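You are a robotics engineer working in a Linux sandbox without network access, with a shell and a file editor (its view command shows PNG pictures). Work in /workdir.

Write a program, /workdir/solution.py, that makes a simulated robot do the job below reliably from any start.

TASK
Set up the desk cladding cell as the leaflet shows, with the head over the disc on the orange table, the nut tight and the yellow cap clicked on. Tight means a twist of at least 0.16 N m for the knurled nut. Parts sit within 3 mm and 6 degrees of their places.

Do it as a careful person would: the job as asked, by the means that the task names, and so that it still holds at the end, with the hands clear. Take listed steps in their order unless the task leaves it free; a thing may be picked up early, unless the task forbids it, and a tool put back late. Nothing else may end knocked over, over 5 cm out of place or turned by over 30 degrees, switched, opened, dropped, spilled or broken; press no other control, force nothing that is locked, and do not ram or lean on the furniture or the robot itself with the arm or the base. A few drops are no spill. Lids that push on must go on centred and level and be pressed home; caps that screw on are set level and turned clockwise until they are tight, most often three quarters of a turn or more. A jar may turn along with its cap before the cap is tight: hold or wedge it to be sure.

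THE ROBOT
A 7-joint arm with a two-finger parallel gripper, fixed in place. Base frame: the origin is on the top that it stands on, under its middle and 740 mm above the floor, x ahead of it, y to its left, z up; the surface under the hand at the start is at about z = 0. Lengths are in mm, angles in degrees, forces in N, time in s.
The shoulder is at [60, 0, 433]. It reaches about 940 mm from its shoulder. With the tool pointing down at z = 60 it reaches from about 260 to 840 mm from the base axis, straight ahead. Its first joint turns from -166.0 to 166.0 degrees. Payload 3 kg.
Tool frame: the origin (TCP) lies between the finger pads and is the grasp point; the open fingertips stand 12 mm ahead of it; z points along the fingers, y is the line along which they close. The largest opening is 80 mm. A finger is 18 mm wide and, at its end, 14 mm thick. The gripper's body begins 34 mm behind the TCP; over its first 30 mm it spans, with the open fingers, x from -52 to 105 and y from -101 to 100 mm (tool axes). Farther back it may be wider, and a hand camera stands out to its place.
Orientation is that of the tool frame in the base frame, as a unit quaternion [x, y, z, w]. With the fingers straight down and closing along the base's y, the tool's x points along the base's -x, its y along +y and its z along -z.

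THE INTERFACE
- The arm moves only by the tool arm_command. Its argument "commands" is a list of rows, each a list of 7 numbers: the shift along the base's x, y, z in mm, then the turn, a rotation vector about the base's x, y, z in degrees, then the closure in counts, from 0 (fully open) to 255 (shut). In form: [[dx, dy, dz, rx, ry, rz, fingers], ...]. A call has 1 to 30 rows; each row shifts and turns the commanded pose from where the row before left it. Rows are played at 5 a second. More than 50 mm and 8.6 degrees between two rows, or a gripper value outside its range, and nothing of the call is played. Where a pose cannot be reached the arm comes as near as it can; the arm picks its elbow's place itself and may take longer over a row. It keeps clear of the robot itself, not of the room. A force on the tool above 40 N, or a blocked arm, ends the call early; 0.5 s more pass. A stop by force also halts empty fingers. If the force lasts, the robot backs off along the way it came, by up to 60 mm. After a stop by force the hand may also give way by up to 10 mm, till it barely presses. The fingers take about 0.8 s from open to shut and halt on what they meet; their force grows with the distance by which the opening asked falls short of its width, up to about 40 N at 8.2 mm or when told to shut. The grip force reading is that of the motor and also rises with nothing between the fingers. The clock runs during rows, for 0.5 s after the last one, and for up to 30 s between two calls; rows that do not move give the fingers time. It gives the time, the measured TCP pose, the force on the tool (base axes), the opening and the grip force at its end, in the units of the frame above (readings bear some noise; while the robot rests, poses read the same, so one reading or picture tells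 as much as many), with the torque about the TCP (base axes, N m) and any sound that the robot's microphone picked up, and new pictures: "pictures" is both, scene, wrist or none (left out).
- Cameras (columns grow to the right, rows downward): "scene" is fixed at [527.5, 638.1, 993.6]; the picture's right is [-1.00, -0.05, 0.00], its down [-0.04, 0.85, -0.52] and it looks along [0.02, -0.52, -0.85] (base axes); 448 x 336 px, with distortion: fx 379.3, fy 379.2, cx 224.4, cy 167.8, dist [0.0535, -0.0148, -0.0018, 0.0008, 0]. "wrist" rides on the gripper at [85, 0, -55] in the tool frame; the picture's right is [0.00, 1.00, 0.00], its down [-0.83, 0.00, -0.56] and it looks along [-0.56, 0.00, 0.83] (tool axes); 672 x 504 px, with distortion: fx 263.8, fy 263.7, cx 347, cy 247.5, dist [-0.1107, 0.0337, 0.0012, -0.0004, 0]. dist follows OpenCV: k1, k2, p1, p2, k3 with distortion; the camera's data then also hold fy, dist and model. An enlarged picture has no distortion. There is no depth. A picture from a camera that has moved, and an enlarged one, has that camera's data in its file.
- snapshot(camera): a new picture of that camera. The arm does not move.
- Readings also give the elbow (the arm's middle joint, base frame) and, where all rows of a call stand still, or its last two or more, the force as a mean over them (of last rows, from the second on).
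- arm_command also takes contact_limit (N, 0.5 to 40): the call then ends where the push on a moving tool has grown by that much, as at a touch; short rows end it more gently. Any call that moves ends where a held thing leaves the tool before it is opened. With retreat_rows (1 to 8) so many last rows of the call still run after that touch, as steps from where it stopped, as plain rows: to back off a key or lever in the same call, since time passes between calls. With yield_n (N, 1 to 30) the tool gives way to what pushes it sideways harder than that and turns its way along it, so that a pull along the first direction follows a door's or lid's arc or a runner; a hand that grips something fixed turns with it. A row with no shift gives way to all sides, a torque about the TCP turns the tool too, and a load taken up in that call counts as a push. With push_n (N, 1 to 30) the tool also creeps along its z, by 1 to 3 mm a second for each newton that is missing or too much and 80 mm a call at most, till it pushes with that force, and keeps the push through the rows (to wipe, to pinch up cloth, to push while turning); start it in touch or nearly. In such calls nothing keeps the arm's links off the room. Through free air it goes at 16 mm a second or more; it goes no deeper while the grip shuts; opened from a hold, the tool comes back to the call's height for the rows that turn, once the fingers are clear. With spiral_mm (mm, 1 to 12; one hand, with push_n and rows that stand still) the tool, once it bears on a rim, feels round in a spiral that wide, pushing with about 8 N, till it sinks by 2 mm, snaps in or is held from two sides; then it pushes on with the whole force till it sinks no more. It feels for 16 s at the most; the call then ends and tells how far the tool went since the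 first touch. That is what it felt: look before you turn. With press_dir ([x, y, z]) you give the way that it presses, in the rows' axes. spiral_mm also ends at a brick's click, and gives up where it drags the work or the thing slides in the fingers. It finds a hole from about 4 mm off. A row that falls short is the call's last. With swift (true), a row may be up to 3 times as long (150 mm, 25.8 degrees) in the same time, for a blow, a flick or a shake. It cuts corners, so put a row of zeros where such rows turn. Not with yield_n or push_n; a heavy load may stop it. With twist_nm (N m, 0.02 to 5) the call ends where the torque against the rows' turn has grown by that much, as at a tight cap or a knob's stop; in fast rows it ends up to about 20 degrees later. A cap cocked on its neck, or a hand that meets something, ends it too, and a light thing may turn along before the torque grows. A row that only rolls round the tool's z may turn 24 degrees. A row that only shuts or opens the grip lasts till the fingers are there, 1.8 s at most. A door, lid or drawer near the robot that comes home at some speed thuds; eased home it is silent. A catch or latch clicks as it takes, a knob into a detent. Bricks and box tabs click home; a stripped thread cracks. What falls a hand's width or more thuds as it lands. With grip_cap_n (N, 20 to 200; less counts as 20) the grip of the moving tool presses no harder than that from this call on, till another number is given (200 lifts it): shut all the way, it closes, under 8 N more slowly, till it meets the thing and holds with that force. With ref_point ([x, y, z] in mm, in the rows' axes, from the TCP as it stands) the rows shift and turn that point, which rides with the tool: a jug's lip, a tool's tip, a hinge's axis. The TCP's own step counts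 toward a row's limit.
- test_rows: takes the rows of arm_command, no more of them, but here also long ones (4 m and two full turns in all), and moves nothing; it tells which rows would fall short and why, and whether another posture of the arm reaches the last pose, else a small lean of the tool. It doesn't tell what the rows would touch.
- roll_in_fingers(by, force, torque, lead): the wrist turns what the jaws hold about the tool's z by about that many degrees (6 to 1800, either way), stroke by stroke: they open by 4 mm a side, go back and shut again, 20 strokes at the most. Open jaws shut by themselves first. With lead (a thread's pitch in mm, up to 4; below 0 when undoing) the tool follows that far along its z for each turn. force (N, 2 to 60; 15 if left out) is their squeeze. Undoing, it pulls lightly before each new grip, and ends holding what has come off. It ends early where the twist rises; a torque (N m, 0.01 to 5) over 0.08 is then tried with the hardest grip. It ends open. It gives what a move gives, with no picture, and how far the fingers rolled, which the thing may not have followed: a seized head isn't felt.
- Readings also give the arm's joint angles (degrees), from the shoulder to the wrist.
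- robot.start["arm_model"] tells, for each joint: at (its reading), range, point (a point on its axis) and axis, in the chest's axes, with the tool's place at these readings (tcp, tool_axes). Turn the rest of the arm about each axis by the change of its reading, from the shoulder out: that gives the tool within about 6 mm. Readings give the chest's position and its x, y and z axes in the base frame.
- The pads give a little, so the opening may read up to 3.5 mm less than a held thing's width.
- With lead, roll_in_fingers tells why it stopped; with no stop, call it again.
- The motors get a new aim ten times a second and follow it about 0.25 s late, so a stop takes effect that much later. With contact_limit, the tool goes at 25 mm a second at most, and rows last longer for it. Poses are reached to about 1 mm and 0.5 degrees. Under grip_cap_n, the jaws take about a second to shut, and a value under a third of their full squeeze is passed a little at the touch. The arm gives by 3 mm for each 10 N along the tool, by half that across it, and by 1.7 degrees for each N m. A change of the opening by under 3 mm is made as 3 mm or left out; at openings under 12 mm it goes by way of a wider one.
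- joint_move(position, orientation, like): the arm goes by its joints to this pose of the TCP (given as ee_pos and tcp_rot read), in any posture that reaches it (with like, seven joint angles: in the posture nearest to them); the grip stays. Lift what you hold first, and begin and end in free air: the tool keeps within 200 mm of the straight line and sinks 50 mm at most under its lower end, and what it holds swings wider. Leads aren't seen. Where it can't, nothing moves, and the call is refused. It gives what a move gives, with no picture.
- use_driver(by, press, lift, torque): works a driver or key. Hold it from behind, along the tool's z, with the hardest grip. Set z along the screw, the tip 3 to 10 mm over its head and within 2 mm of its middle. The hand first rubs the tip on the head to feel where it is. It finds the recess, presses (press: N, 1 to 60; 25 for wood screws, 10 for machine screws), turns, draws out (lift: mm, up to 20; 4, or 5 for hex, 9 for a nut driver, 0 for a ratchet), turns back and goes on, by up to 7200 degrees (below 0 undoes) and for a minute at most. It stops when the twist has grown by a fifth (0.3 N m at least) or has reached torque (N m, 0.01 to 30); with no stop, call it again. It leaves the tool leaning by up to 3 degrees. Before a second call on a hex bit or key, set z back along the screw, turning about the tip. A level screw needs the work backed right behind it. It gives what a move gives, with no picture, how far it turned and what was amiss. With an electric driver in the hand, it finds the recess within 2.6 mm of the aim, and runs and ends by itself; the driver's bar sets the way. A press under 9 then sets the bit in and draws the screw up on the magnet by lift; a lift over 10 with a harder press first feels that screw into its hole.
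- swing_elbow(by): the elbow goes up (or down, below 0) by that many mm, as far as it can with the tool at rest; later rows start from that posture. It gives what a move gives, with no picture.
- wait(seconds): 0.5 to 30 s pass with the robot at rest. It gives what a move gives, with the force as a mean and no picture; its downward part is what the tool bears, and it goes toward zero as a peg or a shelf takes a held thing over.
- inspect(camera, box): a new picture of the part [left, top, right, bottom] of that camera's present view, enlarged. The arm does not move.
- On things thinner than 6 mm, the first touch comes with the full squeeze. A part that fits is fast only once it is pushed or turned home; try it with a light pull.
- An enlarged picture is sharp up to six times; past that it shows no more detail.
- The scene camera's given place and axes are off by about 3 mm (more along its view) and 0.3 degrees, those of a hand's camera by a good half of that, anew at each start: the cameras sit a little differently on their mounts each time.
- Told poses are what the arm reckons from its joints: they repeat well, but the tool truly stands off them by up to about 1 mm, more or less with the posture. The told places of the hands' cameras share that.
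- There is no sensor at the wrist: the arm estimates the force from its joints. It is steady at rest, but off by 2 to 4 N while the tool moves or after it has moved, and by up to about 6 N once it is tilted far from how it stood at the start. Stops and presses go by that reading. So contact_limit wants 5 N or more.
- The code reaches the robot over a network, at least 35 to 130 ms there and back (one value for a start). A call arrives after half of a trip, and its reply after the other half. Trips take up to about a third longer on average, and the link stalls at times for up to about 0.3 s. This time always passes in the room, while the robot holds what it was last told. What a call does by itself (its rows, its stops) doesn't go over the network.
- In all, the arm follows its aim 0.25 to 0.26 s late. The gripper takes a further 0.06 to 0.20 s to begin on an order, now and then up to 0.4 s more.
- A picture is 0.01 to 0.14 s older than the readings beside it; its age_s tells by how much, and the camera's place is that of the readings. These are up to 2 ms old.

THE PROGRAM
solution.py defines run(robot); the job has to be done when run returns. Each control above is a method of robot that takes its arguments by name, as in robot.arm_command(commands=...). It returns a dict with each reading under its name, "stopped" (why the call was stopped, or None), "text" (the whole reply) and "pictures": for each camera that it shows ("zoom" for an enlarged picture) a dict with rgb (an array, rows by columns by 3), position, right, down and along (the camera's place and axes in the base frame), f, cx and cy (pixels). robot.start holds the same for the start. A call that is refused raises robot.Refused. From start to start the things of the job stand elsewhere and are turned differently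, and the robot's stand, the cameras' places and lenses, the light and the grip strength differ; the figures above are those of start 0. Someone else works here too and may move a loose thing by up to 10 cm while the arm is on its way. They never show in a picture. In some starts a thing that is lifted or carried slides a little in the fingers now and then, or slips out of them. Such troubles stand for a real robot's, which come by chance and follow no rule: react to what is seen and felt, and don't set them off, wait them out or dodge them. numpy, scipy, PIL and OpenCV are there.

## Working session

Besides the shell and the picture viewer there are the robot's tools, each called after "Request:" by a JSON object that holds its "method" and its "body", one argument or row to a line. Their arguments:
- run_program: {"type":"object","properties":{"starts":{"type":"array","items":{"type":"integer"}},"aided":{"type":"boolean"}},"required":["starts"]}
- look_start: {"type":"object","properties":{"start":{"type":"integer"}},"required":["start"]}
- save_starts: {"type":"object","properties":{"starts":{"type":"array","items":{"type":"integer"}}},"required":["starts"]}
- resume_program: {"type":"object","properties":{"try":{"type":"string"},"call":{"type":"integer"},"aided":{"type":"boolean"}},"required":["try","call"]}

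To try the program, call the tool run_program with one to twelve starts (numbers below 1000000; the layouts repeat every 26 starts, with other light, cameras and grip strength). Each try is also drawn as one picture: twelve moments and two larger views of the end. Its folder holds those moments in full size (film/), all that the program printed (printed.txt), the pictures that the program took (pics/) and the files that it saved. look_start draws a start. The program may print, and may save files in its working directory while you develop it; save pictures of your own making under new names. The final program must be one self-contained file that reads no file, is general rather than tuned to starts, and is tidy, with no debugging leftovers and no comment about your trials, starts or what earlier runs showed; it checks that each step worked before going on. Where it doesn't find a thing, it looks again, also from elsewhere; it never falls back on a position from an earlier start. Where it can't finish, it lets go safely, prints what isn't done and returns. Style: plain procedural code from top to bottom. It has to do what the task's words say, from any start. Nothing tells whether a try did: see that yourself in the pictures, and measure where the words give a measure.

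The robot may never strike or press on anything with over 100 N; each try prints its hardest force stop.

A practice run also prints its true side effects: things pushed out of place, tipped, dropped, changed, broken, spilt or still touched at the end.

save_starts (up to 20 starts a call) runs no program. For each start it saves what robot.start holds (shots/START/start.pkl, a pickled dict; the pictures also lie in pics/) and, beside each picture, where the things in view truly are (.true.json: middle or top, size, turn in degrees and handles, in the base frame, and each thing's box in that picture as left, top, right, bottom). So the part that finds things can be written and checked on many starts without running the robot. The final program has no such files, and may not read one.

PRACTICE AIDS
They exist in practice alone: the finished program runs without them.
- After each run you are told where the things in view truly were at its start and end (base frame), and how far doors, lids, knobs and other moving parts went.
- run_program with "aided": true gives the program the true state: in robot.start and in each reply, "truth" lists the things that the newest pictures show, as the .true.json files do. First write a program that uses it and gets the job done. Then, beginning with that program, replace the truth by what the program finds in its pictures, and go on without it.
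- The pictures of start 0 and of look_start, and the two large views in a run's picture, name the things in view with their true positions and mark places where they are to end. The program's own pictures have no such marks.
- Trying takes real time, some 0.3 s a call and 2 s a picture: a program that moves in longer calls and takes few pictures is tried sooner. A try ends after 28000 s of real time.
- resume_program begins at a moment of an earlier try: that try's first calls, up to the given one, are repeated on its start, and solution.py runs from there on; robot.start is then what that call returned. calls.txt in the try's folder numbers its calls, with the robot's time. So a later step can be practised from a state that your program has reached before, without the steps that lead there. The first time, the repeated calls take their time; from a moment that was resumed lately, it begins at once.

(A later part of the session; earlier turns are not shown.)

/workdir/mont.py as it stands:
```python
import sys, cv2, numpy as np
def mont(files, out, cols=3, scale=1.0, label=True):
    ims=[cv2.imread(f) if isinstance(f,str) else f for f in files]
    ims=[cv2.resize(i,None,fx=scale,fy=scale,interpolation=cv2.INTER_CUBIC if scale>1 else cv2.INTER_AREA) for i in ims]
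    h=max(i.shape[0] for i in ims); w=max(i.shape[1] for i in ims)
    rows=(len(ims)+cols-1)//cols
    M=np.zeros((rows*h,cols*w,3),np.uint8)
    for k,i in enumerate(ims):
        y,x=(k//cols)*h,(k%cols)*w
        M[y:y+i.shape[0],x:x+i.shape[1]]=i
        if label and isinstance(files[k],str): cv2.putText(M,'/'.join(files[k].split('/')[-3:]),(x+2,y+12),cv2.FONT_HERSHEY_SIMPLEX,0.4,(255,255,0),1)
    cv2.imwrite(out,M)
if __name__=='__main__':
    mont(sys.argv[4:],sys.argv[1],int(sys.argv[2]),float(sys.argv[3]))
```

View /workdir/tmp/m.png

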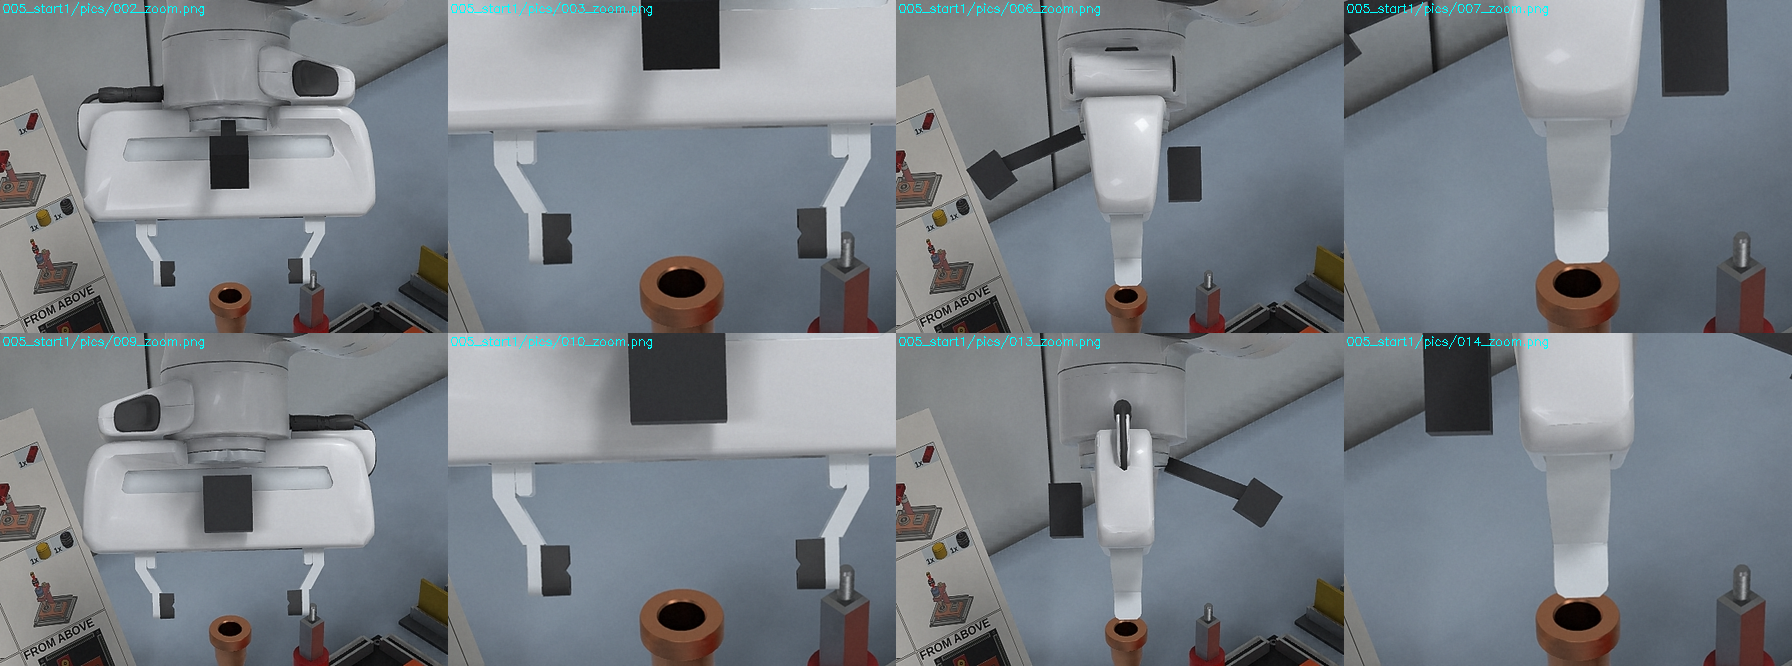

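View /workdir/tmp/m2.png

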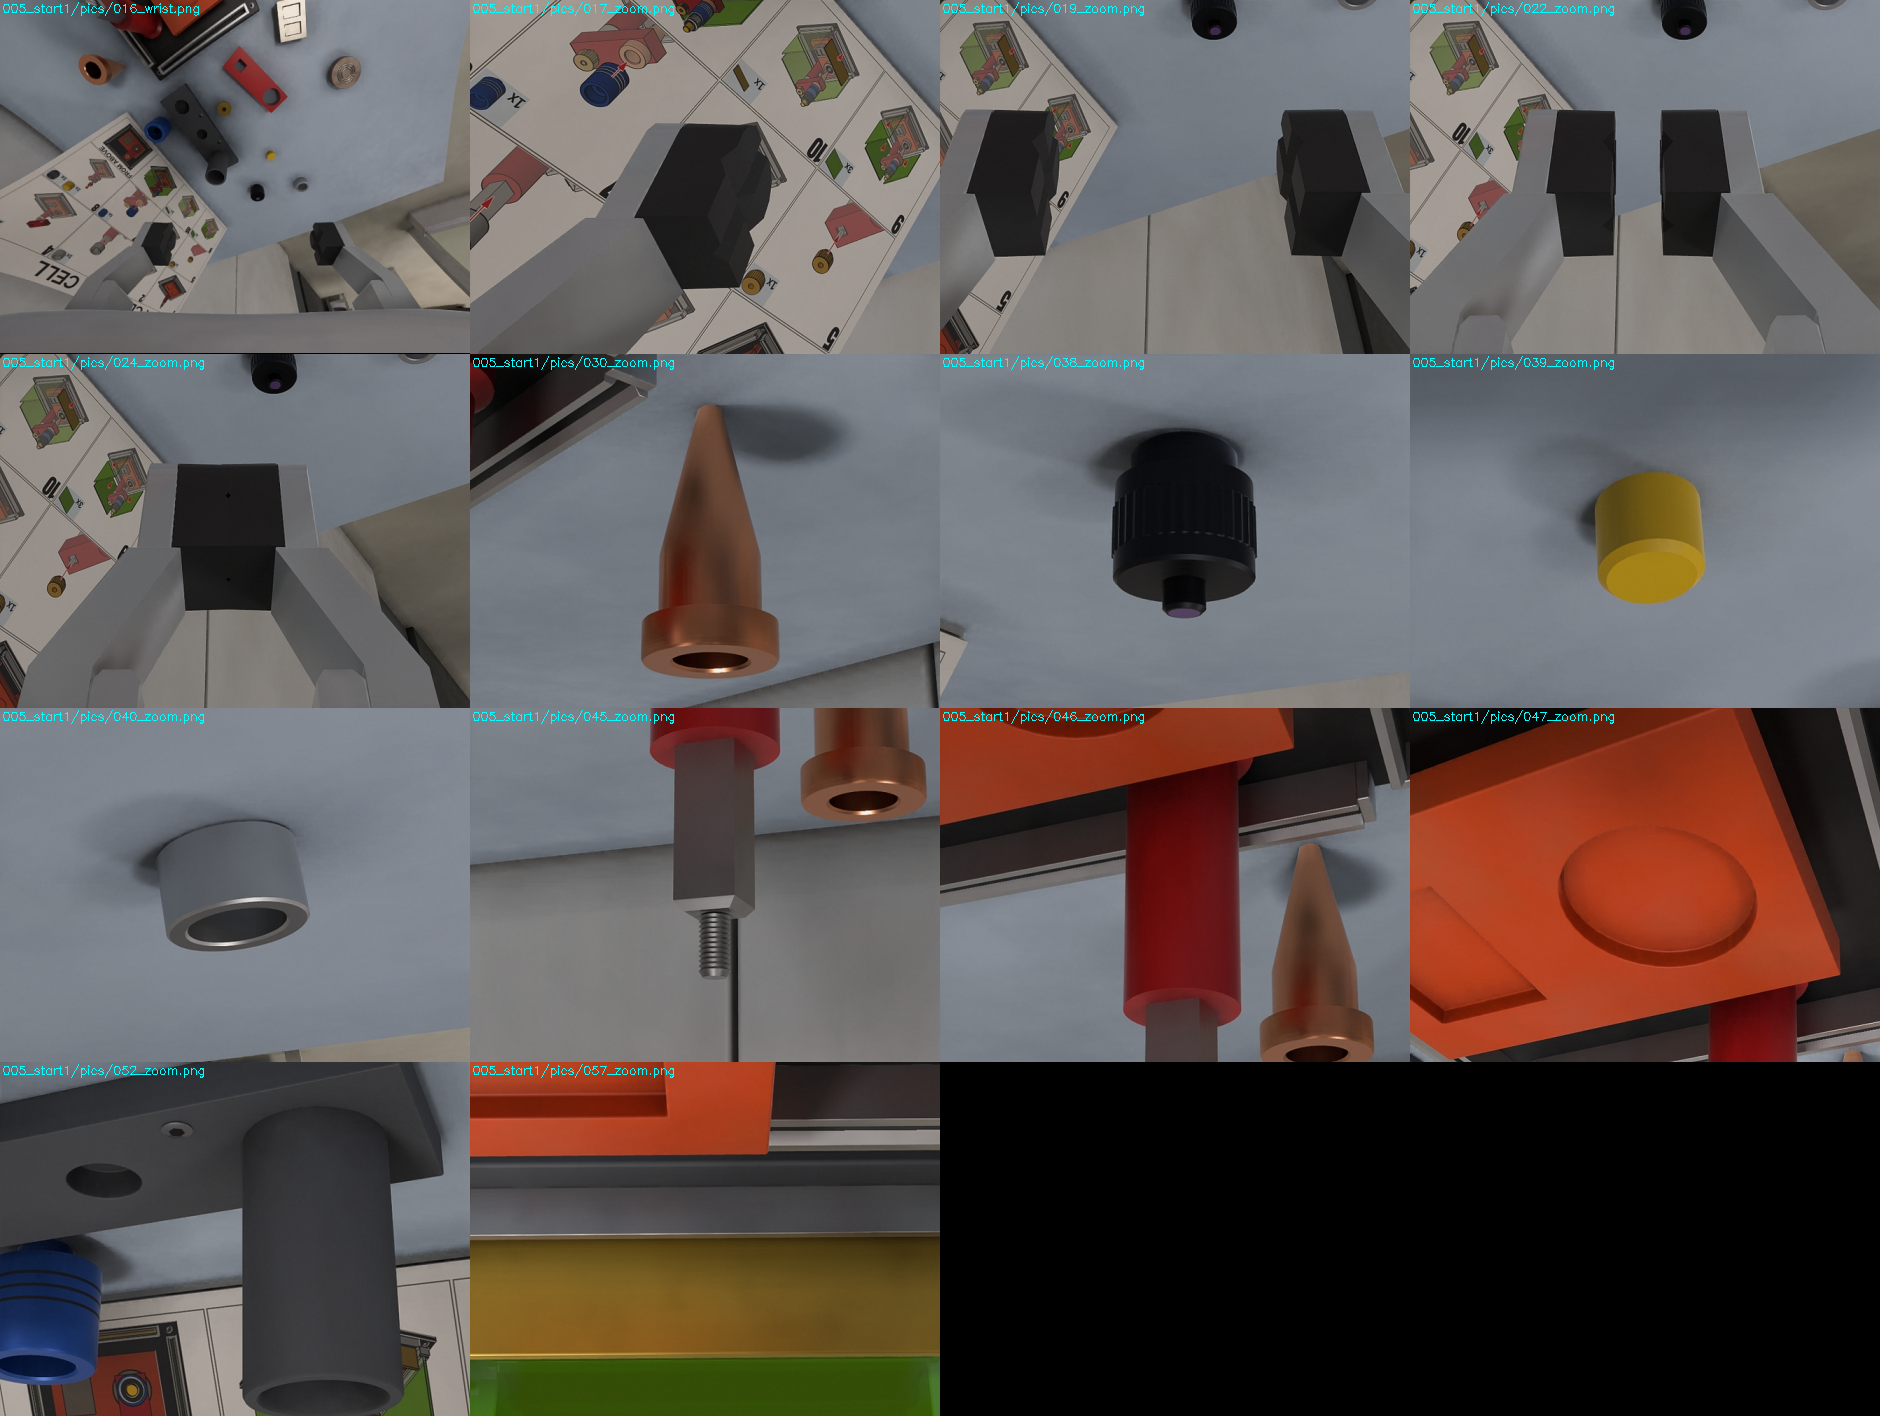

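```bash
cd /workdir; grep STOP runs/005_start1/log.txt | cut -c1-420; cat > tri.py <<'EOF'
import json,numpy as np,cv2
np.set_printoptions(precision=1,suppress=True)
def cam(f):
    c={k:(np.array(v) if isinstance(v,list) else v) for k,v in json.load(open(f+'.json')).items()}
    c['rgb']=cv2.imread(f+'.png')[...,::-1].copy(); return c
def ray(c,u,v):
    d=c['along']+c['right']*(u-c['cx'])/c['f']+c['down']*(v-c['cy'])/c['f']; return d/np.linalg.norm(d)
def onz(c,u,v,z):
    d=ray(c,u,v); return c['position']+d*(z-c['position'][2])/d[2]
def tri(obs):
    A=np.zeros((3,3));b=np.zeros(3)
    for c,u,v in obs:
        d=ray(c,u,v);M=np.eye(3)-np.outer(d,d);A+=M;b+=M@c['position']
    return np.linalg.solve(A,b)
EOF
python3 - <<'EOF'
import sys; sys.path.insert(0,'/workdir')
from tri import *
P='runs/004_start1/pics/'
C=lambda n:cam(P+f'{n:03d}_zoom')
c2,c3,c4,c5,c6,c8,c11,c13,c16,c18,c21,c22,c24,c27=map(C,(2,3,4,5,6,8,11,13,16,18,21,22,24,27))
m=lambda x,y:((x%605)/.9,(y%455)/.9)
print('pocket c',tri([(c2,216,38),(c11,*m(757,122)),(c13,*m(1686,135))]),tri([(c2,312,184),(c11,*m(876,242)),(c13,*m(1539,231))]))
print('table c',tri([(c2,205,232),(c11,*m(741,283)),(c13,*m(1484,99))]),tri([(c2,492,232),(c11,*m(1106,282)),(c13,*m(1492,398))]),tri([(c11,*m(709,70)),(c13,*m(1746,99))]))
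print('round',tri([(c2,424,111),(c11,*m(1018,181)),(c13,*m(1599,331))]))
print('stud',tri([(c5,352,797-506),(c8,*m(330,355)),(c16,*m(365,846))]))
print('sq top',tri([(c5,341,783-506),(c8,*m(330,309)),(c16,*m(364,806))]))
print('red top',tri([(c5,314,747-506),(c8,*m(327,216)),(c16,*m(359,711))]))
print('flange',tri([(c5,277,700-506),(c16,*m(353,553)),(c13,*m(1429,295))]))
print('screw',tri([(c2,193,352),(c21,*m(1712,790))]),onz(c2,193,352,7),onz(c2,500,352,7))
print('plate',onz(c2,178,366,6),onz(c2,515,366,6))
for z in (20,24): print('rail',z,onz(c6,944-672,837-506,z),onz(c6,947-672,888-506,z),onz(c6,958-672,837-506,z),onz(c5,446,833-506,z),onz(c6,864-672,832-506,z),onz(c6,914-672,832-506,z))
print('rail',tri([(c6,944-672,837-506),(c11,*m(745,355))]))
print('rack',onz(c21,*m(1328,508),6),onz(c21,*m(1684,508),6),onz(c21,*m(1640,800),6))
print('rack rail',tri([(c22,*m(386,1129)),(c21,*m(1640,520))]),onz(c22,*m(386,1129),22),onz(c22,*m(445,1129),22),onz(c22,*m(445,1146),22))
print('holder',tri([(c24,*m(850,944)),(c27,*m(1312,1126))]),tri([(c24,*m(735,1060)),(c27,*m(1334,1250))]),onz(c27,*m(1735,1014),14))
print('sock',tri([(c24,*m(830,1062)),(c27,*m(1385,1177))]),tri([(c24,*m(904,1175)),(c27,*m(1522,1142))]),'tube',tri([(c24,*m(1053,1308)),(c27,*m(1792,1130))]))
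EOF
```

```text
 t 62.8 p [325.7, 277.6, 164.3] cmd [325.7 277.6 164.3] rv [0. 0. 0.] F [1.3, -2.4, 2.3] M [0.22, 0.44, -0.06] op 79.9 0.0 q [58.6, 17.6, -5.7, 140.5, -22.1, 50.0, -198.3] STOP stopped in row 5: the force on the tool passed its limit at 48 N (the readings are from after the stop); the commanded pose is now the measured one []
pocket c [259.9 186.9  41.7] [316.5 231.5  41.8]
table c [338.4 171.4  41.6] [338.3 331.6  41. ] [239.1 171.7  41.3]
round [287.2 289.3  40.1]
stud [368.6 289.2 157.2]
sq top [368.4 289.6 139.8]
red top [368.4 289.1  97.7]
flange [368.4 289.7  10.1]
screw [405.9 150.   16.2] [408.2 147.5   7. ] [408.  355.1   7. ]
plate [417.5 135.7   6. ] [417.2 367.1   6. ]
rail 20 [401.3 161.9  20. ] [415.5 161.   20. ] [401.3 166.   20. ] [400.9 340.5  20. ] [399.9 138.8  20. ] [399.9 153.4  20. ]
rail 24 [400.5 162.8  24. ] [414.6 161.9  24. ] [400.5 166.8  24. ] [400.1 339.6  24. ] [399.2 139.9  24. ] [399.2 154.3  24. ]
rail [401.3 162.2  20.2]
rack [ 230.2 -107.4    6. ] [230.6  99.    6. ] [419.1  99.1   6. ]
rack rail [213.3  -0.3 397.3] [234.8  70.6  22. ] [234.8  85.5  22. ] [238.4  86.1  22. ]
holder [377.7 396.3   8.1] [441.8 395.9  10.6] [377.  587.3  14. ]
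sock [410.  427.6  11.8] [410.  496.2  10.4] tube [410.6 561.3  91.2]
```

```bash
cd /workdir; cat > geo.py <<'EOF'
import numpy as np, cv2
from scipy.spatial.transform import Rotation as Rot

def box(x, y, z0, z1, a, b, a1=None, b1=None, cut=0):
    return [0, x, y, z0, z1, a, b, a if a1 is None else a1, b if b1 is None else b1, cut]

def rod(x, y, z0, z1, r, r1=None, cut=0):
    r1 = r if r1 is None else r1
    return [1, x, y, z0, z1, r, r, r1, r1, cut]

def pose(p=(0, 0, 0), R=None):
    T = np.eye(4)
    T[:3, 3] = p
    if R is not None:
        T[:3, :3] = R
    return T

def turn(axis, degrees):
    return Rot.from_rotvec(np.radians(degrees) * np.asarray(axis, float)).as_matrix()

def apply(T, P):
    return np.asarray(P, float) @ T[:3, :3].T + T[:3, 3]

def unapply(T, P):
    return (np.asarray(P, float) - T[:3, 3]) @ T[:3, :3]

def distance(shape, P):
    P = np.asarray(P, np.float32)
    x, y, z = P[..., 0], P[..., 1], P[..., 2]
    solid = np.full(x.shape, 1e4, np.float32)
    hollow = solid.copy()
    for kind, cx, cy, z0, z1, a0, b0, a1, b1, cut in shape:
        dz = np.maximum(z0 - z, z - z1)
        a, b, slant = a0, b0, 1.0
        if a0 != a1 or b0 != b1:
            w = np.clip((z - z0) / (z1 - z0), 0, 1)
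            a, b = a0 + (a1 - a0) * w, b0 + (b1 - b0) * w
        if kind:
            dx = dy = np.hypot(x - cx, y - cy) - a
            out = np.maximum(dx, 0) ** 2
        else:
            dx, dy = np.abs(x - cx) - a, np.abs(y - cy) - b
            out = np.maximum(dx, 0) ** 2 + np.maximum(dy, 0) ** 2
        d = np.sqrt(out + np.maximum(dz, 0) ** 2) + np.minimum(np.maximum(np.maximum(dx, dy), dz), 0)
        if cut:
            hollow = np.minimum(hollow, d)
        else:
            solid = np.minimum(solid, d)
    return np.maximum(solid, -hollow)

def outline(shape, eye, step, like=None):
    points, tangents = [], []
    def line(p, q, length):
        n = int(np.clip(length / step, 1, 60))
        p, q = np.array(p, float), np.array(q, float)
        points.append(p + ((np.arange(n) + 0.5) / n)[:, None] * (q - p))
        tangents.append(np.tile((q - p) / (np.linalg.norm(q - p) + 1e-9), (n, 1)))
    for (kind, x, y, z0, z1, a0, b0, a1, b1, cut), ref in zip(shape, like or shape):
        h = ref[4] - ref[3]
        if kind:
            for z, r, r_ref in ((z0, a0, ref[5]), (z1, a1, ref[7])):
                n = int(np.clip(6.28 * r_ref / step, 16, 90))
                c, s = np.cos(np.arange(n) * 2 * np.pi / n), np.sin(np.arange(n) * 2 * np.pi / n)
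                points.append(np.stack([x + r * c, y + r * s, np.full(n, z)], 1))
                tangents.append(np.stack([-s, c, np.zeros(n)], 1))
            ratio = (ref[5] + (ref[7] - ref[5]) * (eye[2] - ref[3]) / h) / np.hypot(eye[0] - ref[1], eye[1] - ref[2])
            if abs(ratio) < 0.98 and not cut and h > 3:
                for sign in (-1, 1):
                    phi = np.arctan2(eye[1] - ref[2], eye[0] - ref[1]) + sign * np.arccos(ratio)
                    c, s = np.cos(phi), np.sin(phi)
                    line([x + a0 * c, y + a0 * s, z0], [x + a1 * c, y + a1 * s, z1], h)
        else:
            for s in (-1, 1):
                for z, a, b in ((z0, a0, b0), (z1, a1, b1)):
                    line([x - a, y + s * b, z], [x + a, y + s * b, z], 2 * ref[5])
                    line([x + s * a, y - b, z], [x + s * a, y + b, z], 2 * ref[6])
                for u in (-1, 1):
                    line([x + s * a0, y + u * b0, z0], [x + s * a1, y + u * b1, z1], h)
    return np.concatenate(points), np.concatenate(tangents)

def hidden(shape, P, eye, slack=0.2):
    ray = eye - P
    length = np.linalg.norm(ray, axis=1)
    ray = ray / length[:, None]
    t = np.full(len(P), 0.5)
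    hit = np.zeros(len(P), bool)
    live = np.arange(len(P))
    for _ in range(60):
        d = distance(shape, P[live] + ray[live] * t[live, None])
        hit[live[d < -slack]] = True
        t[live] += np.maximum(d, np.minimum(0.5 + 0.1 * t[live], 2.0))
        live = live[(d >= -slack) & (t[live] < length[live])]
        if not len(live):
            break
    return hit

def project(view, P):
    d = unapply(view['T'], P)
    z = np.maximum(d[..., 2], 1e-3)
    x, y = d[..., 0] / z, d[..., 1] / z
    if view['dist'] is not None:
        k1, k2, p1, p2 = view['dist'][:4]
        r2 = np.minimum(x * x + y * y, 6.0)
        g = 1 + k1 * r2 + k2 * r2 * r2
        x, y = x * g + 2 * p1 * x * y + p2 * (r2 + 2 * x * x), y * g + p1 * (r2 + 2 * y * y) + 2 * p2 * x * y
    return np.stack([view['cx'] + view['f'] * x, view['cy'] + view['f'] * y], -1)

def sample(image, uv):
    flat = uv.reshape(-1, 2).astype(np.float32)
    pad = -len(flat) % 1024
    grid = np.concatenate([flat, np.zeros((pad, 2), np.float32)]).reshape(-1, 1024, 2)
    out = cv2.remap(image, grid, None, cv2.INTER_LINEAR, borderMode=cv2.BORDER_REPLICATE)
    return out.reshape(len(flat) + pad, -1)[:len(flat)].reshape(uv.shape[:-1] + (-1,))

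def make_view(pic):
    T = pose(pic['position'], Rot.from_matrix(np.stack([pic['right'], pic['down'], pic['along']], 1)).as_matrix())
    rgb = np.asarray(pic['rgb'])
    log = cv2.GaussianBlur(np.log(rgb.astype(np.float32) + 25), (0, 0), 0.8)
    return dict(T=T, told=T, f=pic['f'], cx=pic['cx'], cy=pic['cy'], dist=pic.get('dist'), rgb=rgb, log=log)

def in_picture(view, uv, border=3):
    h, w = view['rgb'].shape[:2]
    return (uv[..., 0] > border) & (uv[..., 0] < w - 1 - border) & (uv[..., 1] > border) & (uv[..., 1] < h - 1 - border)

def find_edges(view, P, tangents, reach):
    uv = project(view, P)
    along = project(view, P + 0.1 * tangents) - uv
    along /= np.linalg.norm(along, axis=1)[:, None] + 1e-9
    normal = along[:, ::-1] * [1, -1]
    scale = view['f'] / np.maximum(unapply(view['T'], P)[:, 2], 1)
    span = np.maximum(reach * scale, 2.0)
    n = int(min(np.ceil(span.max()), 40)) + 2
    pitch = np.maximum(span / (n - 2), 1.0)
    s = np.arange(-n, n + 1) * pitch[:, None]
    at = uv[:, None, None] + s[:, :, None, None] * normal[:, None, None] + np.array([-1.5, 0, 1.5])[:, None] * along[:, None, None]
    profile = sample(view['log'], at).mean(2)
    g = np.linalg.norm(profile[:, 2:] - profile[:, :-2], axis=2)
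    mid, s = g[:, 1:-1], s[:, 2:-2]
    peak = (mid >= g[:, :-2]) & (mid > g[:, 2:]) & (mid > 0.045) & (np.abs(s) <= span[:, None])
    score = peak * np.sqrt(np.minimum(mid, 0.4)) * np.exp(-1.5 * (s / span[:, None]) ** 2)
    k = score.argmax(1)
    i = np.arange(len(P))
    left, top, right = g[i, k], g[i, k + 1], g[i, k + 2]
    offset = s[i, k] + pitch * np.clip(0.5 * (left - right) / (left - 2 * top + right - 1e-9), -0.5, 0.5)
    weight = (score[i, k] > 0) * np.minimum(top / 0.15, 1)
    return uv + offset[:, None] * normal, normal, offset / scale, weight, scale
EOF
cat > dimfit.py <<'EOF'
from geo import *
import json
np.set_printoptions(precision=2,suppress=True,linewidth=170)
def load(f):
    c=json.load(open(f+'.json')); c['rgb']=cv2.imread(f+'.png')[...,::-1].copy(); v=make_view(c); v['name']=f; return v
def small(x): return pose(x[:3],Rot.from_rotvec(np.radians(x[3:])).as_matrix())
def draw(view,items,scale=1):
    im=cv2.resize(view['rgb'][...,::-1].copy(),None,fx=scale,fy=scale,interpolation=cv2.INTER_CUBIC)
    for shape,T in items:
        eye=unapply(T,view['T'][:3,3]); P,_=outline(shape,eye,1.5)
        P=P[np.abs(distance(shape,P))<0.15]; P=P[~hidden(shape,P,eye)]
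        uv=project(view,apply(T,P)); uv=uv[in_picture(view,uv)]
        for u,v in np.round((uv+.5)*scale-.5).astype(int): im[v,u]=(0,255,0); im[min(v+1,im.shape[0]-1),u]=(255,0,255)
    return im
def dimfit(views,build,par,fixed=(),reaches=(4,3,3,2,2,1.2,1.2,.8,.8,.6),mount=None,sig=(0.4,0.04),msig=(2,0.2),psig=3):
    """build(par)->[(shape,T)]"""
    keys=[k for k in par if k not in fixed]; x0=np.array([par[k] for k in keys],float); x=x0.copy()
    m=np.zeros(6) if mount is None else mount.copy(); m0=m.copy(); e=np.zeros((len(views),6))
    for reach in reaches:
        cur={**par,**dict(zip(keys,x))}; items=build(cur)
        alts=[build({**cur,k:cur[k]+0.02}) for k in keys]
        N=len(keys)+6+6*len(views); H=np.zeros((N,N)); b=np.zeros(N); rs=[]
        for vi,v in enumerate(views):
            v['T']=v['told']@small(m+e[vi])
            for ii,(shape,T) in enumerate(items):
                eye=unapply(T,v['T'][:3,3]); P,D=outline(shape,eye,2.0)
                ok=(np.abs(distance(shape,P))<0.15)&in_picture(v,project(v,apply(T,P)))
                if ok.sum()<5: continue
                for s2,T2 in items:
                    if ok.any(): ok[ok]=~hidden(s2,unapply(T2,apply(T,P[ok])),unapply(T2,v['T'][:3,3]))
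                if ok.sum()<5: continue
                W=apply(T,P[ok]); tgt,nrm,off,w,sc=find_edges(v,W,D[ok]@T[:3,:3].T,reach)
                w=w/(1+(off/(reach/2.5))**2)**2; rs.append(off[w>0.1])
                u0=project(v,W); J=np.zeros((len(W),N))
                for j,alt in enumerate(alts):
                    if alt[ii][0]==shape and np.array_equal(alt[ii][1],T): continue
                    J[:,j]=((project(v,apply(alt[ii][1],outline(alt[ii][0],eye,2.0,shape)[0][ok]))-u0)*nrm).sum(1)/sc/0.02
                for j in range(6):
                    v2={**v,'T':v['told']@small(m+e[vi]+0.01*np.eye(6)[j])}
                    J[:,len(keys)+j]=J[:,len(keys)+6+6*vi+j]=((project(v2,W)-u0)*nrm).sum(1)/sc/0.01
                w=w/1.0**2; H+=J.T@(J*w[:,None]); b+=J.T@(w*off)
        pri=np.concatenate([np.full(len(keys),1/psig**2),np.repeat([1/msig[0]**2,1/msig[1]**2],3),np.tile(np.repeat([1/sig[0]**2,1/sig[1]**2],3),len(views))])
        C=np.linalg.inv(H+np.diag(pri)); d=C@(b-pri*np.concatenate([x-x0,m-m0,e.ravel()]))
        x+=d[:len(keys)]; m+=d[len(keys):len(keys)+6]; e+=d[len(keys)+6:].reshape(-1,6)
    for vi,v in enumerate(views): v['T']=v['told']@small(m+e[vi])
    print('median resid',np.median(np.abs(np.concatenate(rs))),'mount',m,'view err rms',np.sqrt((e**2).mean(0)))
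    print(', '.join(f"{k}={a:.2f}"+('?' if s>0.6 else '') for k,a,s in zip(keys,x,np.sqrt(np.diag(C)))))
    return {**par,**dict(zip(keys,x))},m
EOF
cat > fitcell.py <<'EOF'
from dimfit import *
from mont import mont
import pickle
def rail(x,y,along_x,p):
    def b(u,z0,z1,a,w,a1=None,w1=None,cut=0):
        return box(x+u,y,z0,z1,a,w,a1,w1,cut) if along_x else box(x,y+u,z0,z1,w,a,w1,a1,cut)
    return [b(0,p['ph'],p['rh'],p['rl'],p['rw']),b(0,p['ph'],p['rc'],p['sl'],p['sw'],cut=1),b(0,p['rc'],p['rh'],p['sl'],p['sw'],p['sl'],p['mw'],cut=1)]
def build(p):
    T=pose([p['x'],p['y'],0],turn([0,0,1],p['yaw']))
    s=[box(0,0,0,p['ph'],p['pa'],p['pb']),box(p['tx'],0,p['t0'],p['t1'],p['ta'],p['tb']),
       box(p['qx'],p['qy'],p['pz'],p['t1'],p['qa'],p['qb'],cut=1),rod(p['dx'],p['dy'],p['pz'],p['t1'],p['dr'],cut=1),
       rod(p['px'],p['py'],p['ph'],p['fz'],p['fr']),rod(p['px'],p['py'],p['fz'],p['cz'],p['cr']),
       box(p['px'],p['py'],p['cz'],p['sz'],p['sa'],p['sa']),box(p['px'],p['py'],p['sz'],p['sz2'],p['sa'],p['sa'],p['sa2'],p['sa2']),rod(p['px'],p['py'],p['sz2'],p['top'],p['sr'])]
    s+=rail(p['rx'],0,0,p)+rail(-p['rx'],0,0,p)+rail(0,p['ry'],1,p)+rail(0,-p['ry'],1,p)
    h=[box(p['hx'],p['hy'],0,p['hh'],p['ha'],p['hb']),rod(p['hx'],p['uy'],p['hh'],p['uz'],p['ur']),rod(p['hx'],p['uy'],p['hh'],p['uz'],p['ui'],cut=1),
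       rod(p['hx'],p['s1y'],4,p['hh'],p['s1r'],cut=1),rod(p['hx'],p['s2y'],4,p['hh'],p['s2r'],cut=1)]
    k=[box(p['kx'],p['ky'],0,p['ph'],p['ka'],p['kb'])]
    for i in range(4): k+=rail(p['kx'],p['k0']-56*i,1,p)
    g=[box(p['kx'],p['k0'],6,58,85,2)]+[box(p['kx'],p['k0']-56*i,6,131,85,2) for i in (1,2,3)]
    return [(s,T),(h,T),(k,T),(g,T)]
par=dict(x=311,y=251.5,yaw=0,ph=6,pa=106,pb=115,tx=-22,t0=30,t1=41.5,ta=50,tb=80,qx=-23,qy=-42,pz=36,qa=28.5,qb=22.5,dx=-23,dy=38,dr=28.5,px=57.5,py=38,fz=12,fr=20,cz=97.7,cr=15,sz=137,sz2=140,sa=8,sa2=5.5,top=157,sr=4,
 rx=97,ry=105,rh=20,rl=89,rw=7.2,rc=16,sl=85.5,sw=2.4,mw=4.5,hx=99,hy=242,hh=12,ha=32,hb=97,uy=310,uz=91,ur=21,ui=17,s1y=176,s1r=14,s2y=245,s2r=12,kx=14,ky=-256,ka=94,kb=103,k0=-172.5)
if __name__=='__main__':
    V=[load(f'runs/004_start1/pics/{n:03d}_zoom') for n in (2,3,4,5,6,8,11,13,16,18,21,22,24,27)]+[load(f'runs/005_start1/pics/{n:03d}_zoom') for n in (45,46,47,52)]
    par,m=dimfit(V,build,par)
    pickle.dump((par,m),open('cellpar.pkl','wb'))
    mont([draw(V[i],build(par)) for i in (3,6,7,10,12,14)],'tmp/m.png',3)
EOF
time python3 fitcell.py
```

```text
median resid 0.07299337534187741 mount [ 0.52  0.38 -2.56 -0.15 -0.04  0.01] view err rms [0.12 0.19 0.15 0.01 0.01 0.01]
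x=310.17, y=251.29, yaw=0.02, ph=7.33, pa=107.81, pb=115.99, tx=-22.00, t0=29.66, t1=43.26, ta=50.10, tb=80.18, qx=-22.13, qy=-42.10, pz=37.43, qa=28.85, qb=22.74, dx=-22.12, dy=38.07, dr=28.77, px=58.25, py=38.14, fz=15.40, fr=22.12, cz=99.73, cr=17.01, sz=140.87, sz2=143.44, sa=8.05, sa2=6.02, top=157.82, sr=3.94, rx=98.33, ry=105.27, rh=23.17, rl=89.87, rw=7.41, rc=18.81, sl=86.57, sw=2.87, mw=4.48, hx=100.24, hy=243.62, hh=13.58, ha=32.00, hb=98.34, uy=313.58, uz=90.11, ur=20.98, ui=17.21, s1y=177.23, s1r=14.68, s2y=245.40, s2r=11.66, kx=14.90, ky=-255.86, ka=95.26, kb=104.53, k0=-171.62
real	0m53.537s
user	1m18.487s
sys	0m0.332s
```

View /workdir/tmp/m.png

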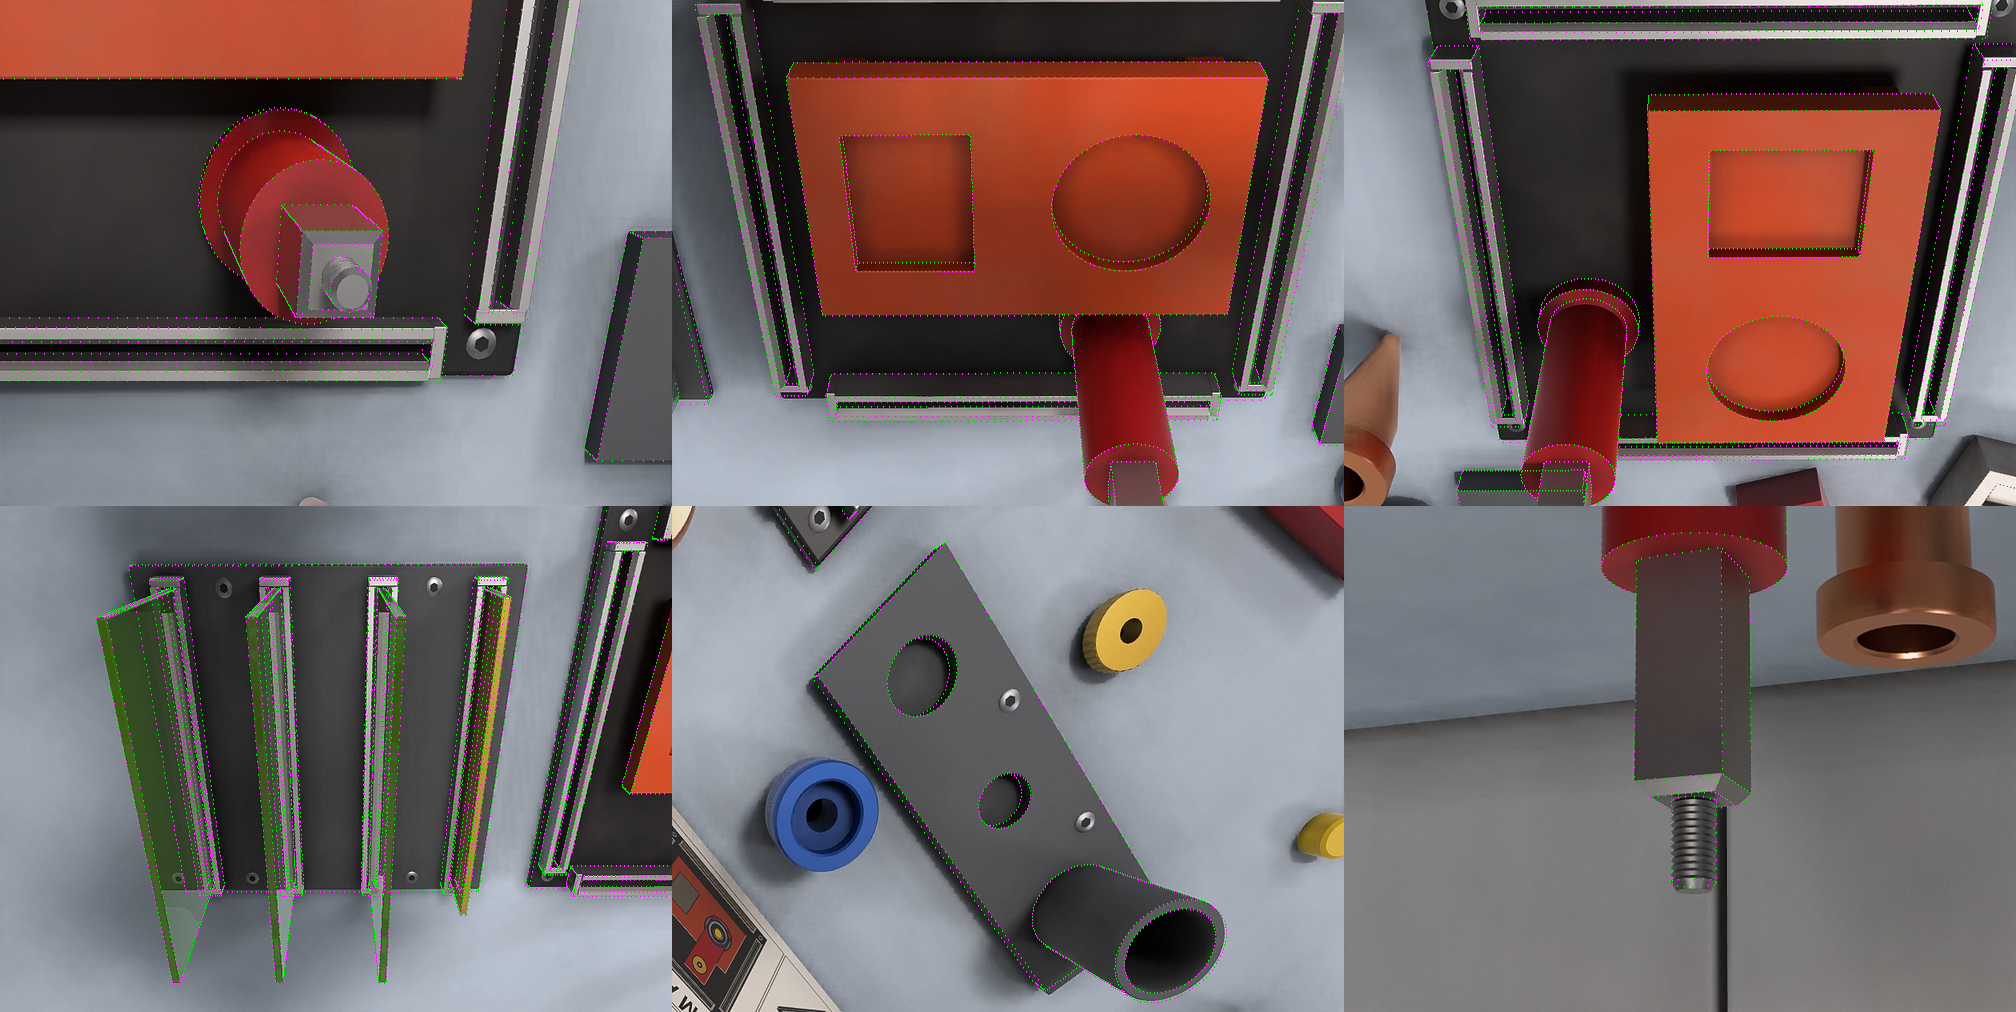

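```bash
cd /workdir; cat > fit2.py <<'EOF'
from dimfit import *
import fitcell,pickle
from mont import mont
par,m=pickle.load(open('cellpar.pkl','rb'))
for k in 'ph t0 t1 pz fz cz sz sz2 top rh rc hh uz'.split(): par[k]-=1.3
par['ph']=6; par['z']=1.3
def build(p):
    it=fitcell.build(p)
    return [(s,pose([0,0,p['z']])@T) for s,T in it]
V=[load(f'runs/004_start1/pics/{n:03d}_zoom') for n in (2,3,4,5,6,8,11,13,16,18,21,22,24,27)]+[load(f'runs/005_start1/pics/{n:03d}_zoom') for n in (45,46,47,52)]
par,m=dimfit(V,build,par,fixed=('ph',),reaches=(1.5,1,.8,.6,.5,.4),mount=m)
pickle.dump((par,m),open('cellpar2.pkl','wb'))
A=lambda *n:[load(f'runs/004_start1/pics/{k:03d}_zoom') for k in n]
B=lambda *n:[load(f'runs/005_start1/pics/{k:03d}_zoom') for k in n]
ims=[]
def part(name,V,f,p,fixed=('z',)):
    print(name); p={'z':par['z'],'yaw':0,**p}
    bd=lambda p:[(f(p),pose([p['x'],p['y'],p['z']],turn([0,0,1],p['yaw'])))]
    p,_=dimfit(V,bd,p,fixed=fixed,mount=m,msig=(.01,.001),sig=(.3,.02),reaches=(3,2,2,1.5,1.5,1,1,.7,.5,.5))
    ims.extend(draw(v,bd(p)) for v in V[-2:])
part('disc',A(29,31),lambda p:[rod(0,0,0,p['h'],p['r'])],dict(x=106,y=526,h=18,r=28))
part('block',A(34,36),lambda p:[box(0,0,0,p['h'],p['a'],p['b'])]+[box(0,s*p['c'],p['d'],p['h'],p['pa'],p['pb'],cut=1) for s in(-1,1)],dict(x=166,y=404,yaw=-18,h=24,a=22,b=28,c=11,d=20,pa=14,pb=8))
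part('collar',A(39,41)+B(40),lambda p:[rod(0,0,0,p['h'],p['r']),rod(0,0,0,p['h'],p['ri'],cut=1)],dict(x=271,y=735,h=22,r=17,ri=12.5))
part('arm',A(16,43,46),lambda p:[box(0,0,0,p['h'],p['a'],p['b']),box(0,p['sy'],0,p['h'],p['s'],p['s'],cut=1),rod(0,p['ry'],0,p['h'],p['r'],cut=1)],dict(x=259,y=460,yaw=-162,h=22,a=22,b=62,sy=40,s=8.5,ry=-40,r=16.5))
part('nozzle',A(2,16,51)+B(30,46,45),lambda p:[rod(0,0,0,p['z1'],p['r0'],p['r1']),rod(0,0,p['z1'],p['z2'],p['r1']),rod(0,0,p['z2'],p['h'],p['r']),rod(0,0,60,p['h'],p['ri'],cut=1)],dict(x=462,y=307,h=86,z1=52,z2=74,r0=4,r1=16,r=21,ri=11.5))
part('body',A(2,16,24,27,53,56)+B(52),lambda p:[rod(0,0,0,p['z1'],p['r0']),rod(0,0,p['z1'],p['h'],p['r']),rod(0,0,p['z2'],p['h'],p['ri'],cut=1),rod(0,0,0,p['z2'],p['rj'],cut=1)],dict(x=476,y=436,h=48,z1=12,z2=36,r0=10.5,r=22,ri=14.5,rj=7))
part('lens',A(58,61)+B(38),lambda p:[rod(0,0,0,p['z1'],p['r0']),rod(0,0,p['z1'],p['z2'],p['r']),rod(0,0,p['z2'],p['h'],p['rn']),rod(0,0,p['h']-.1,p['h'],p['rp'],cut=1)],dict(x=380,y=694,h=44,z1=10,z2=36,r0=14,r=18,rn=5.2,rp=4))
part('nut',A(24,27,63,65),lambda p:[rod(0,0,0,p['h'],p['r']),rod(0,0,0,p['h'],p['ri'],cut=1)],dict(x=339,y=474,h=15,r=14,ri=4))
part('cap',A(68,70)+B(39),lambda p:[rod(0,0,0,p['z1'],p['r']),rod(0,0,p['z1'],p['h'],p['r'],p['r1'])],dict(x=305,y=619,h=16,z1=14.5,r=9.5,r1=8))
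mont(ims,'tmp/m.png',5,0.6)
EOF
time python3 fit2.py | grep -v "^median.*mount.*xx"
```

```text
median resid 0.05976503497163971 mount [ 0.37  0.4  -2.58 -0.15 -0.01  0.02] view err rms [0.14 0.19 0.15 0.01 0.01 0.01]
x=310.17, y=251.36, yaw=0.02, pa=107.88, pb=116.15, tx=-22.00, t0=28.44, t1=42.03, ta=50.10, tb=80.17, qx=-22.11, qy=-42.13, pz=36.32, qa=28.84, qb=22.74, dx=-22.14, dy=38.05, dr=28.76, px=58.24, py=38.12, fz=14.16, fr=22.11, cz=98.46, cr=17.02, sz=139.61, sz2=142.17, sa=8.05, sa2=6.02, top=156.49, sr=3.95, rx=98.32, ry=105.29, rh=22.08, rl=89.89, rw=7.41, rc=17.67, sl=86.62, sw=2.84, mw=4.44, hx=100.19, hy=243.60, hh=12.54, ha=32.03, hb=98.51, uy=313.47, uz=89.06, ur=20.98, ui=17.22, s1y=177.17, s1r=14.68, s2y=245.32, s2r=11.64, kx=14.91, ky=-256.01, ka=95.35, kb=104.64, k0=-171.81, z=1.20
disc
median resid 0.08590023583433794 mount [ 0.37  0.4  -2.58 -0.15 -0.01  0.02] view err rms [0.03 0.12 0.02 0.   0.   0.  ]
yaw=0.00?, x=105.90, y=526.40, h=17.76, r=27.56
block
median resid 0.052466040731851536 mount [ 0.37  0.4  -2.58 -0.15 -0.01  0.02] view err rms [0.08 0.1  0.03 0.   0.   0.  ]
yaw=-17.67, x=166.08, y=404.77, h=23.67, a=21.88, b=27.80, c=11.91, d=19.58, pa=13.43, pb=8.04
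collar
median resid 0.1261801310155714 mount [ 0.37  0.4  -2.58 -0.15 -0.01  0.02] view err rms [0.03 0.03 0.03 0.   0.   0.  ]
yaw=0.00?, x=271.29, y=736.20, h=20.48, r=16.93, ri=11.96
arm
median resid 0.052052668998895726 mount [ 0.37  0.4  -2.58 -0.15 -0.01  0.02] view err rms [0.04 0.16 0.04 0.01 0.   0.  ]
yaw=-162.25, x=259.64, y=460.58, h=21.21, a=21.96, b=61.93, sy=39.90, s=8.33, ry=-40.13, r=16.52
nozzle
median resid 0.06342515556553857 mount [ 0.37  0.4  -2.58 -0.15 -0.01  0.02] view err rms [0.09 0.05 0.03 0.   0.   0.  ]
yaw=-0.00?, x=462.56, y=308.52, h=84.32, z1=50.44, z2=72.34, r0=4.36, r1=15.95, r=20.87, ri=11.87
body
median resid 0.0666106831488289 mount [ 0.37  0.4  -2.58 -0.15 -0.01  0.02] view err rms [0.07 0.11 0.04 0.   0.   0.  ]
yaw=-0.00?, x=476.37, y=437.28, h=46.35, z1=8.97, z2=35.23, r0=10.83?, r=21.92, ri=14.45, rj=6.88
lens
median resid 0.05977602917945969 mount [ 0.37  0.4  -2.58 -0.15 -0.01  0.02] view err rms [0.12 0.11 0.05 0.   0.   0.  ]
yaw=-0.00?, x=380.19, y=695.76, h=43.00, z1=8.68, z2=33.81, r0=14.07, r=17.99, rn=5.11, rp=4.01
nut
median resid 0.059469362799033344 mount [ 0.37  0.4  -2.58 -0.15 -0.01  0.02] view err rms [0.03 0.07 0.04 0.   0.   0.  ]
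yaw=0.00?, x=339.51, y=474.97, h=14.14, r=13.85, ri=4.30
cap
median resid 0.09336338609983257 mount [ 0.37  0.4  -2.58 -0.15 -0.01  0.02] view err rms [0.13 0.15 0.05 0.   0.   0.  ]
yaw=0.00?, x=304.58, y=620.60, h=14.21, z1=12.69, r=9.47, r1=7.96
real	0m46.651s
user	1m2.813s
sys	0m0.365s
```

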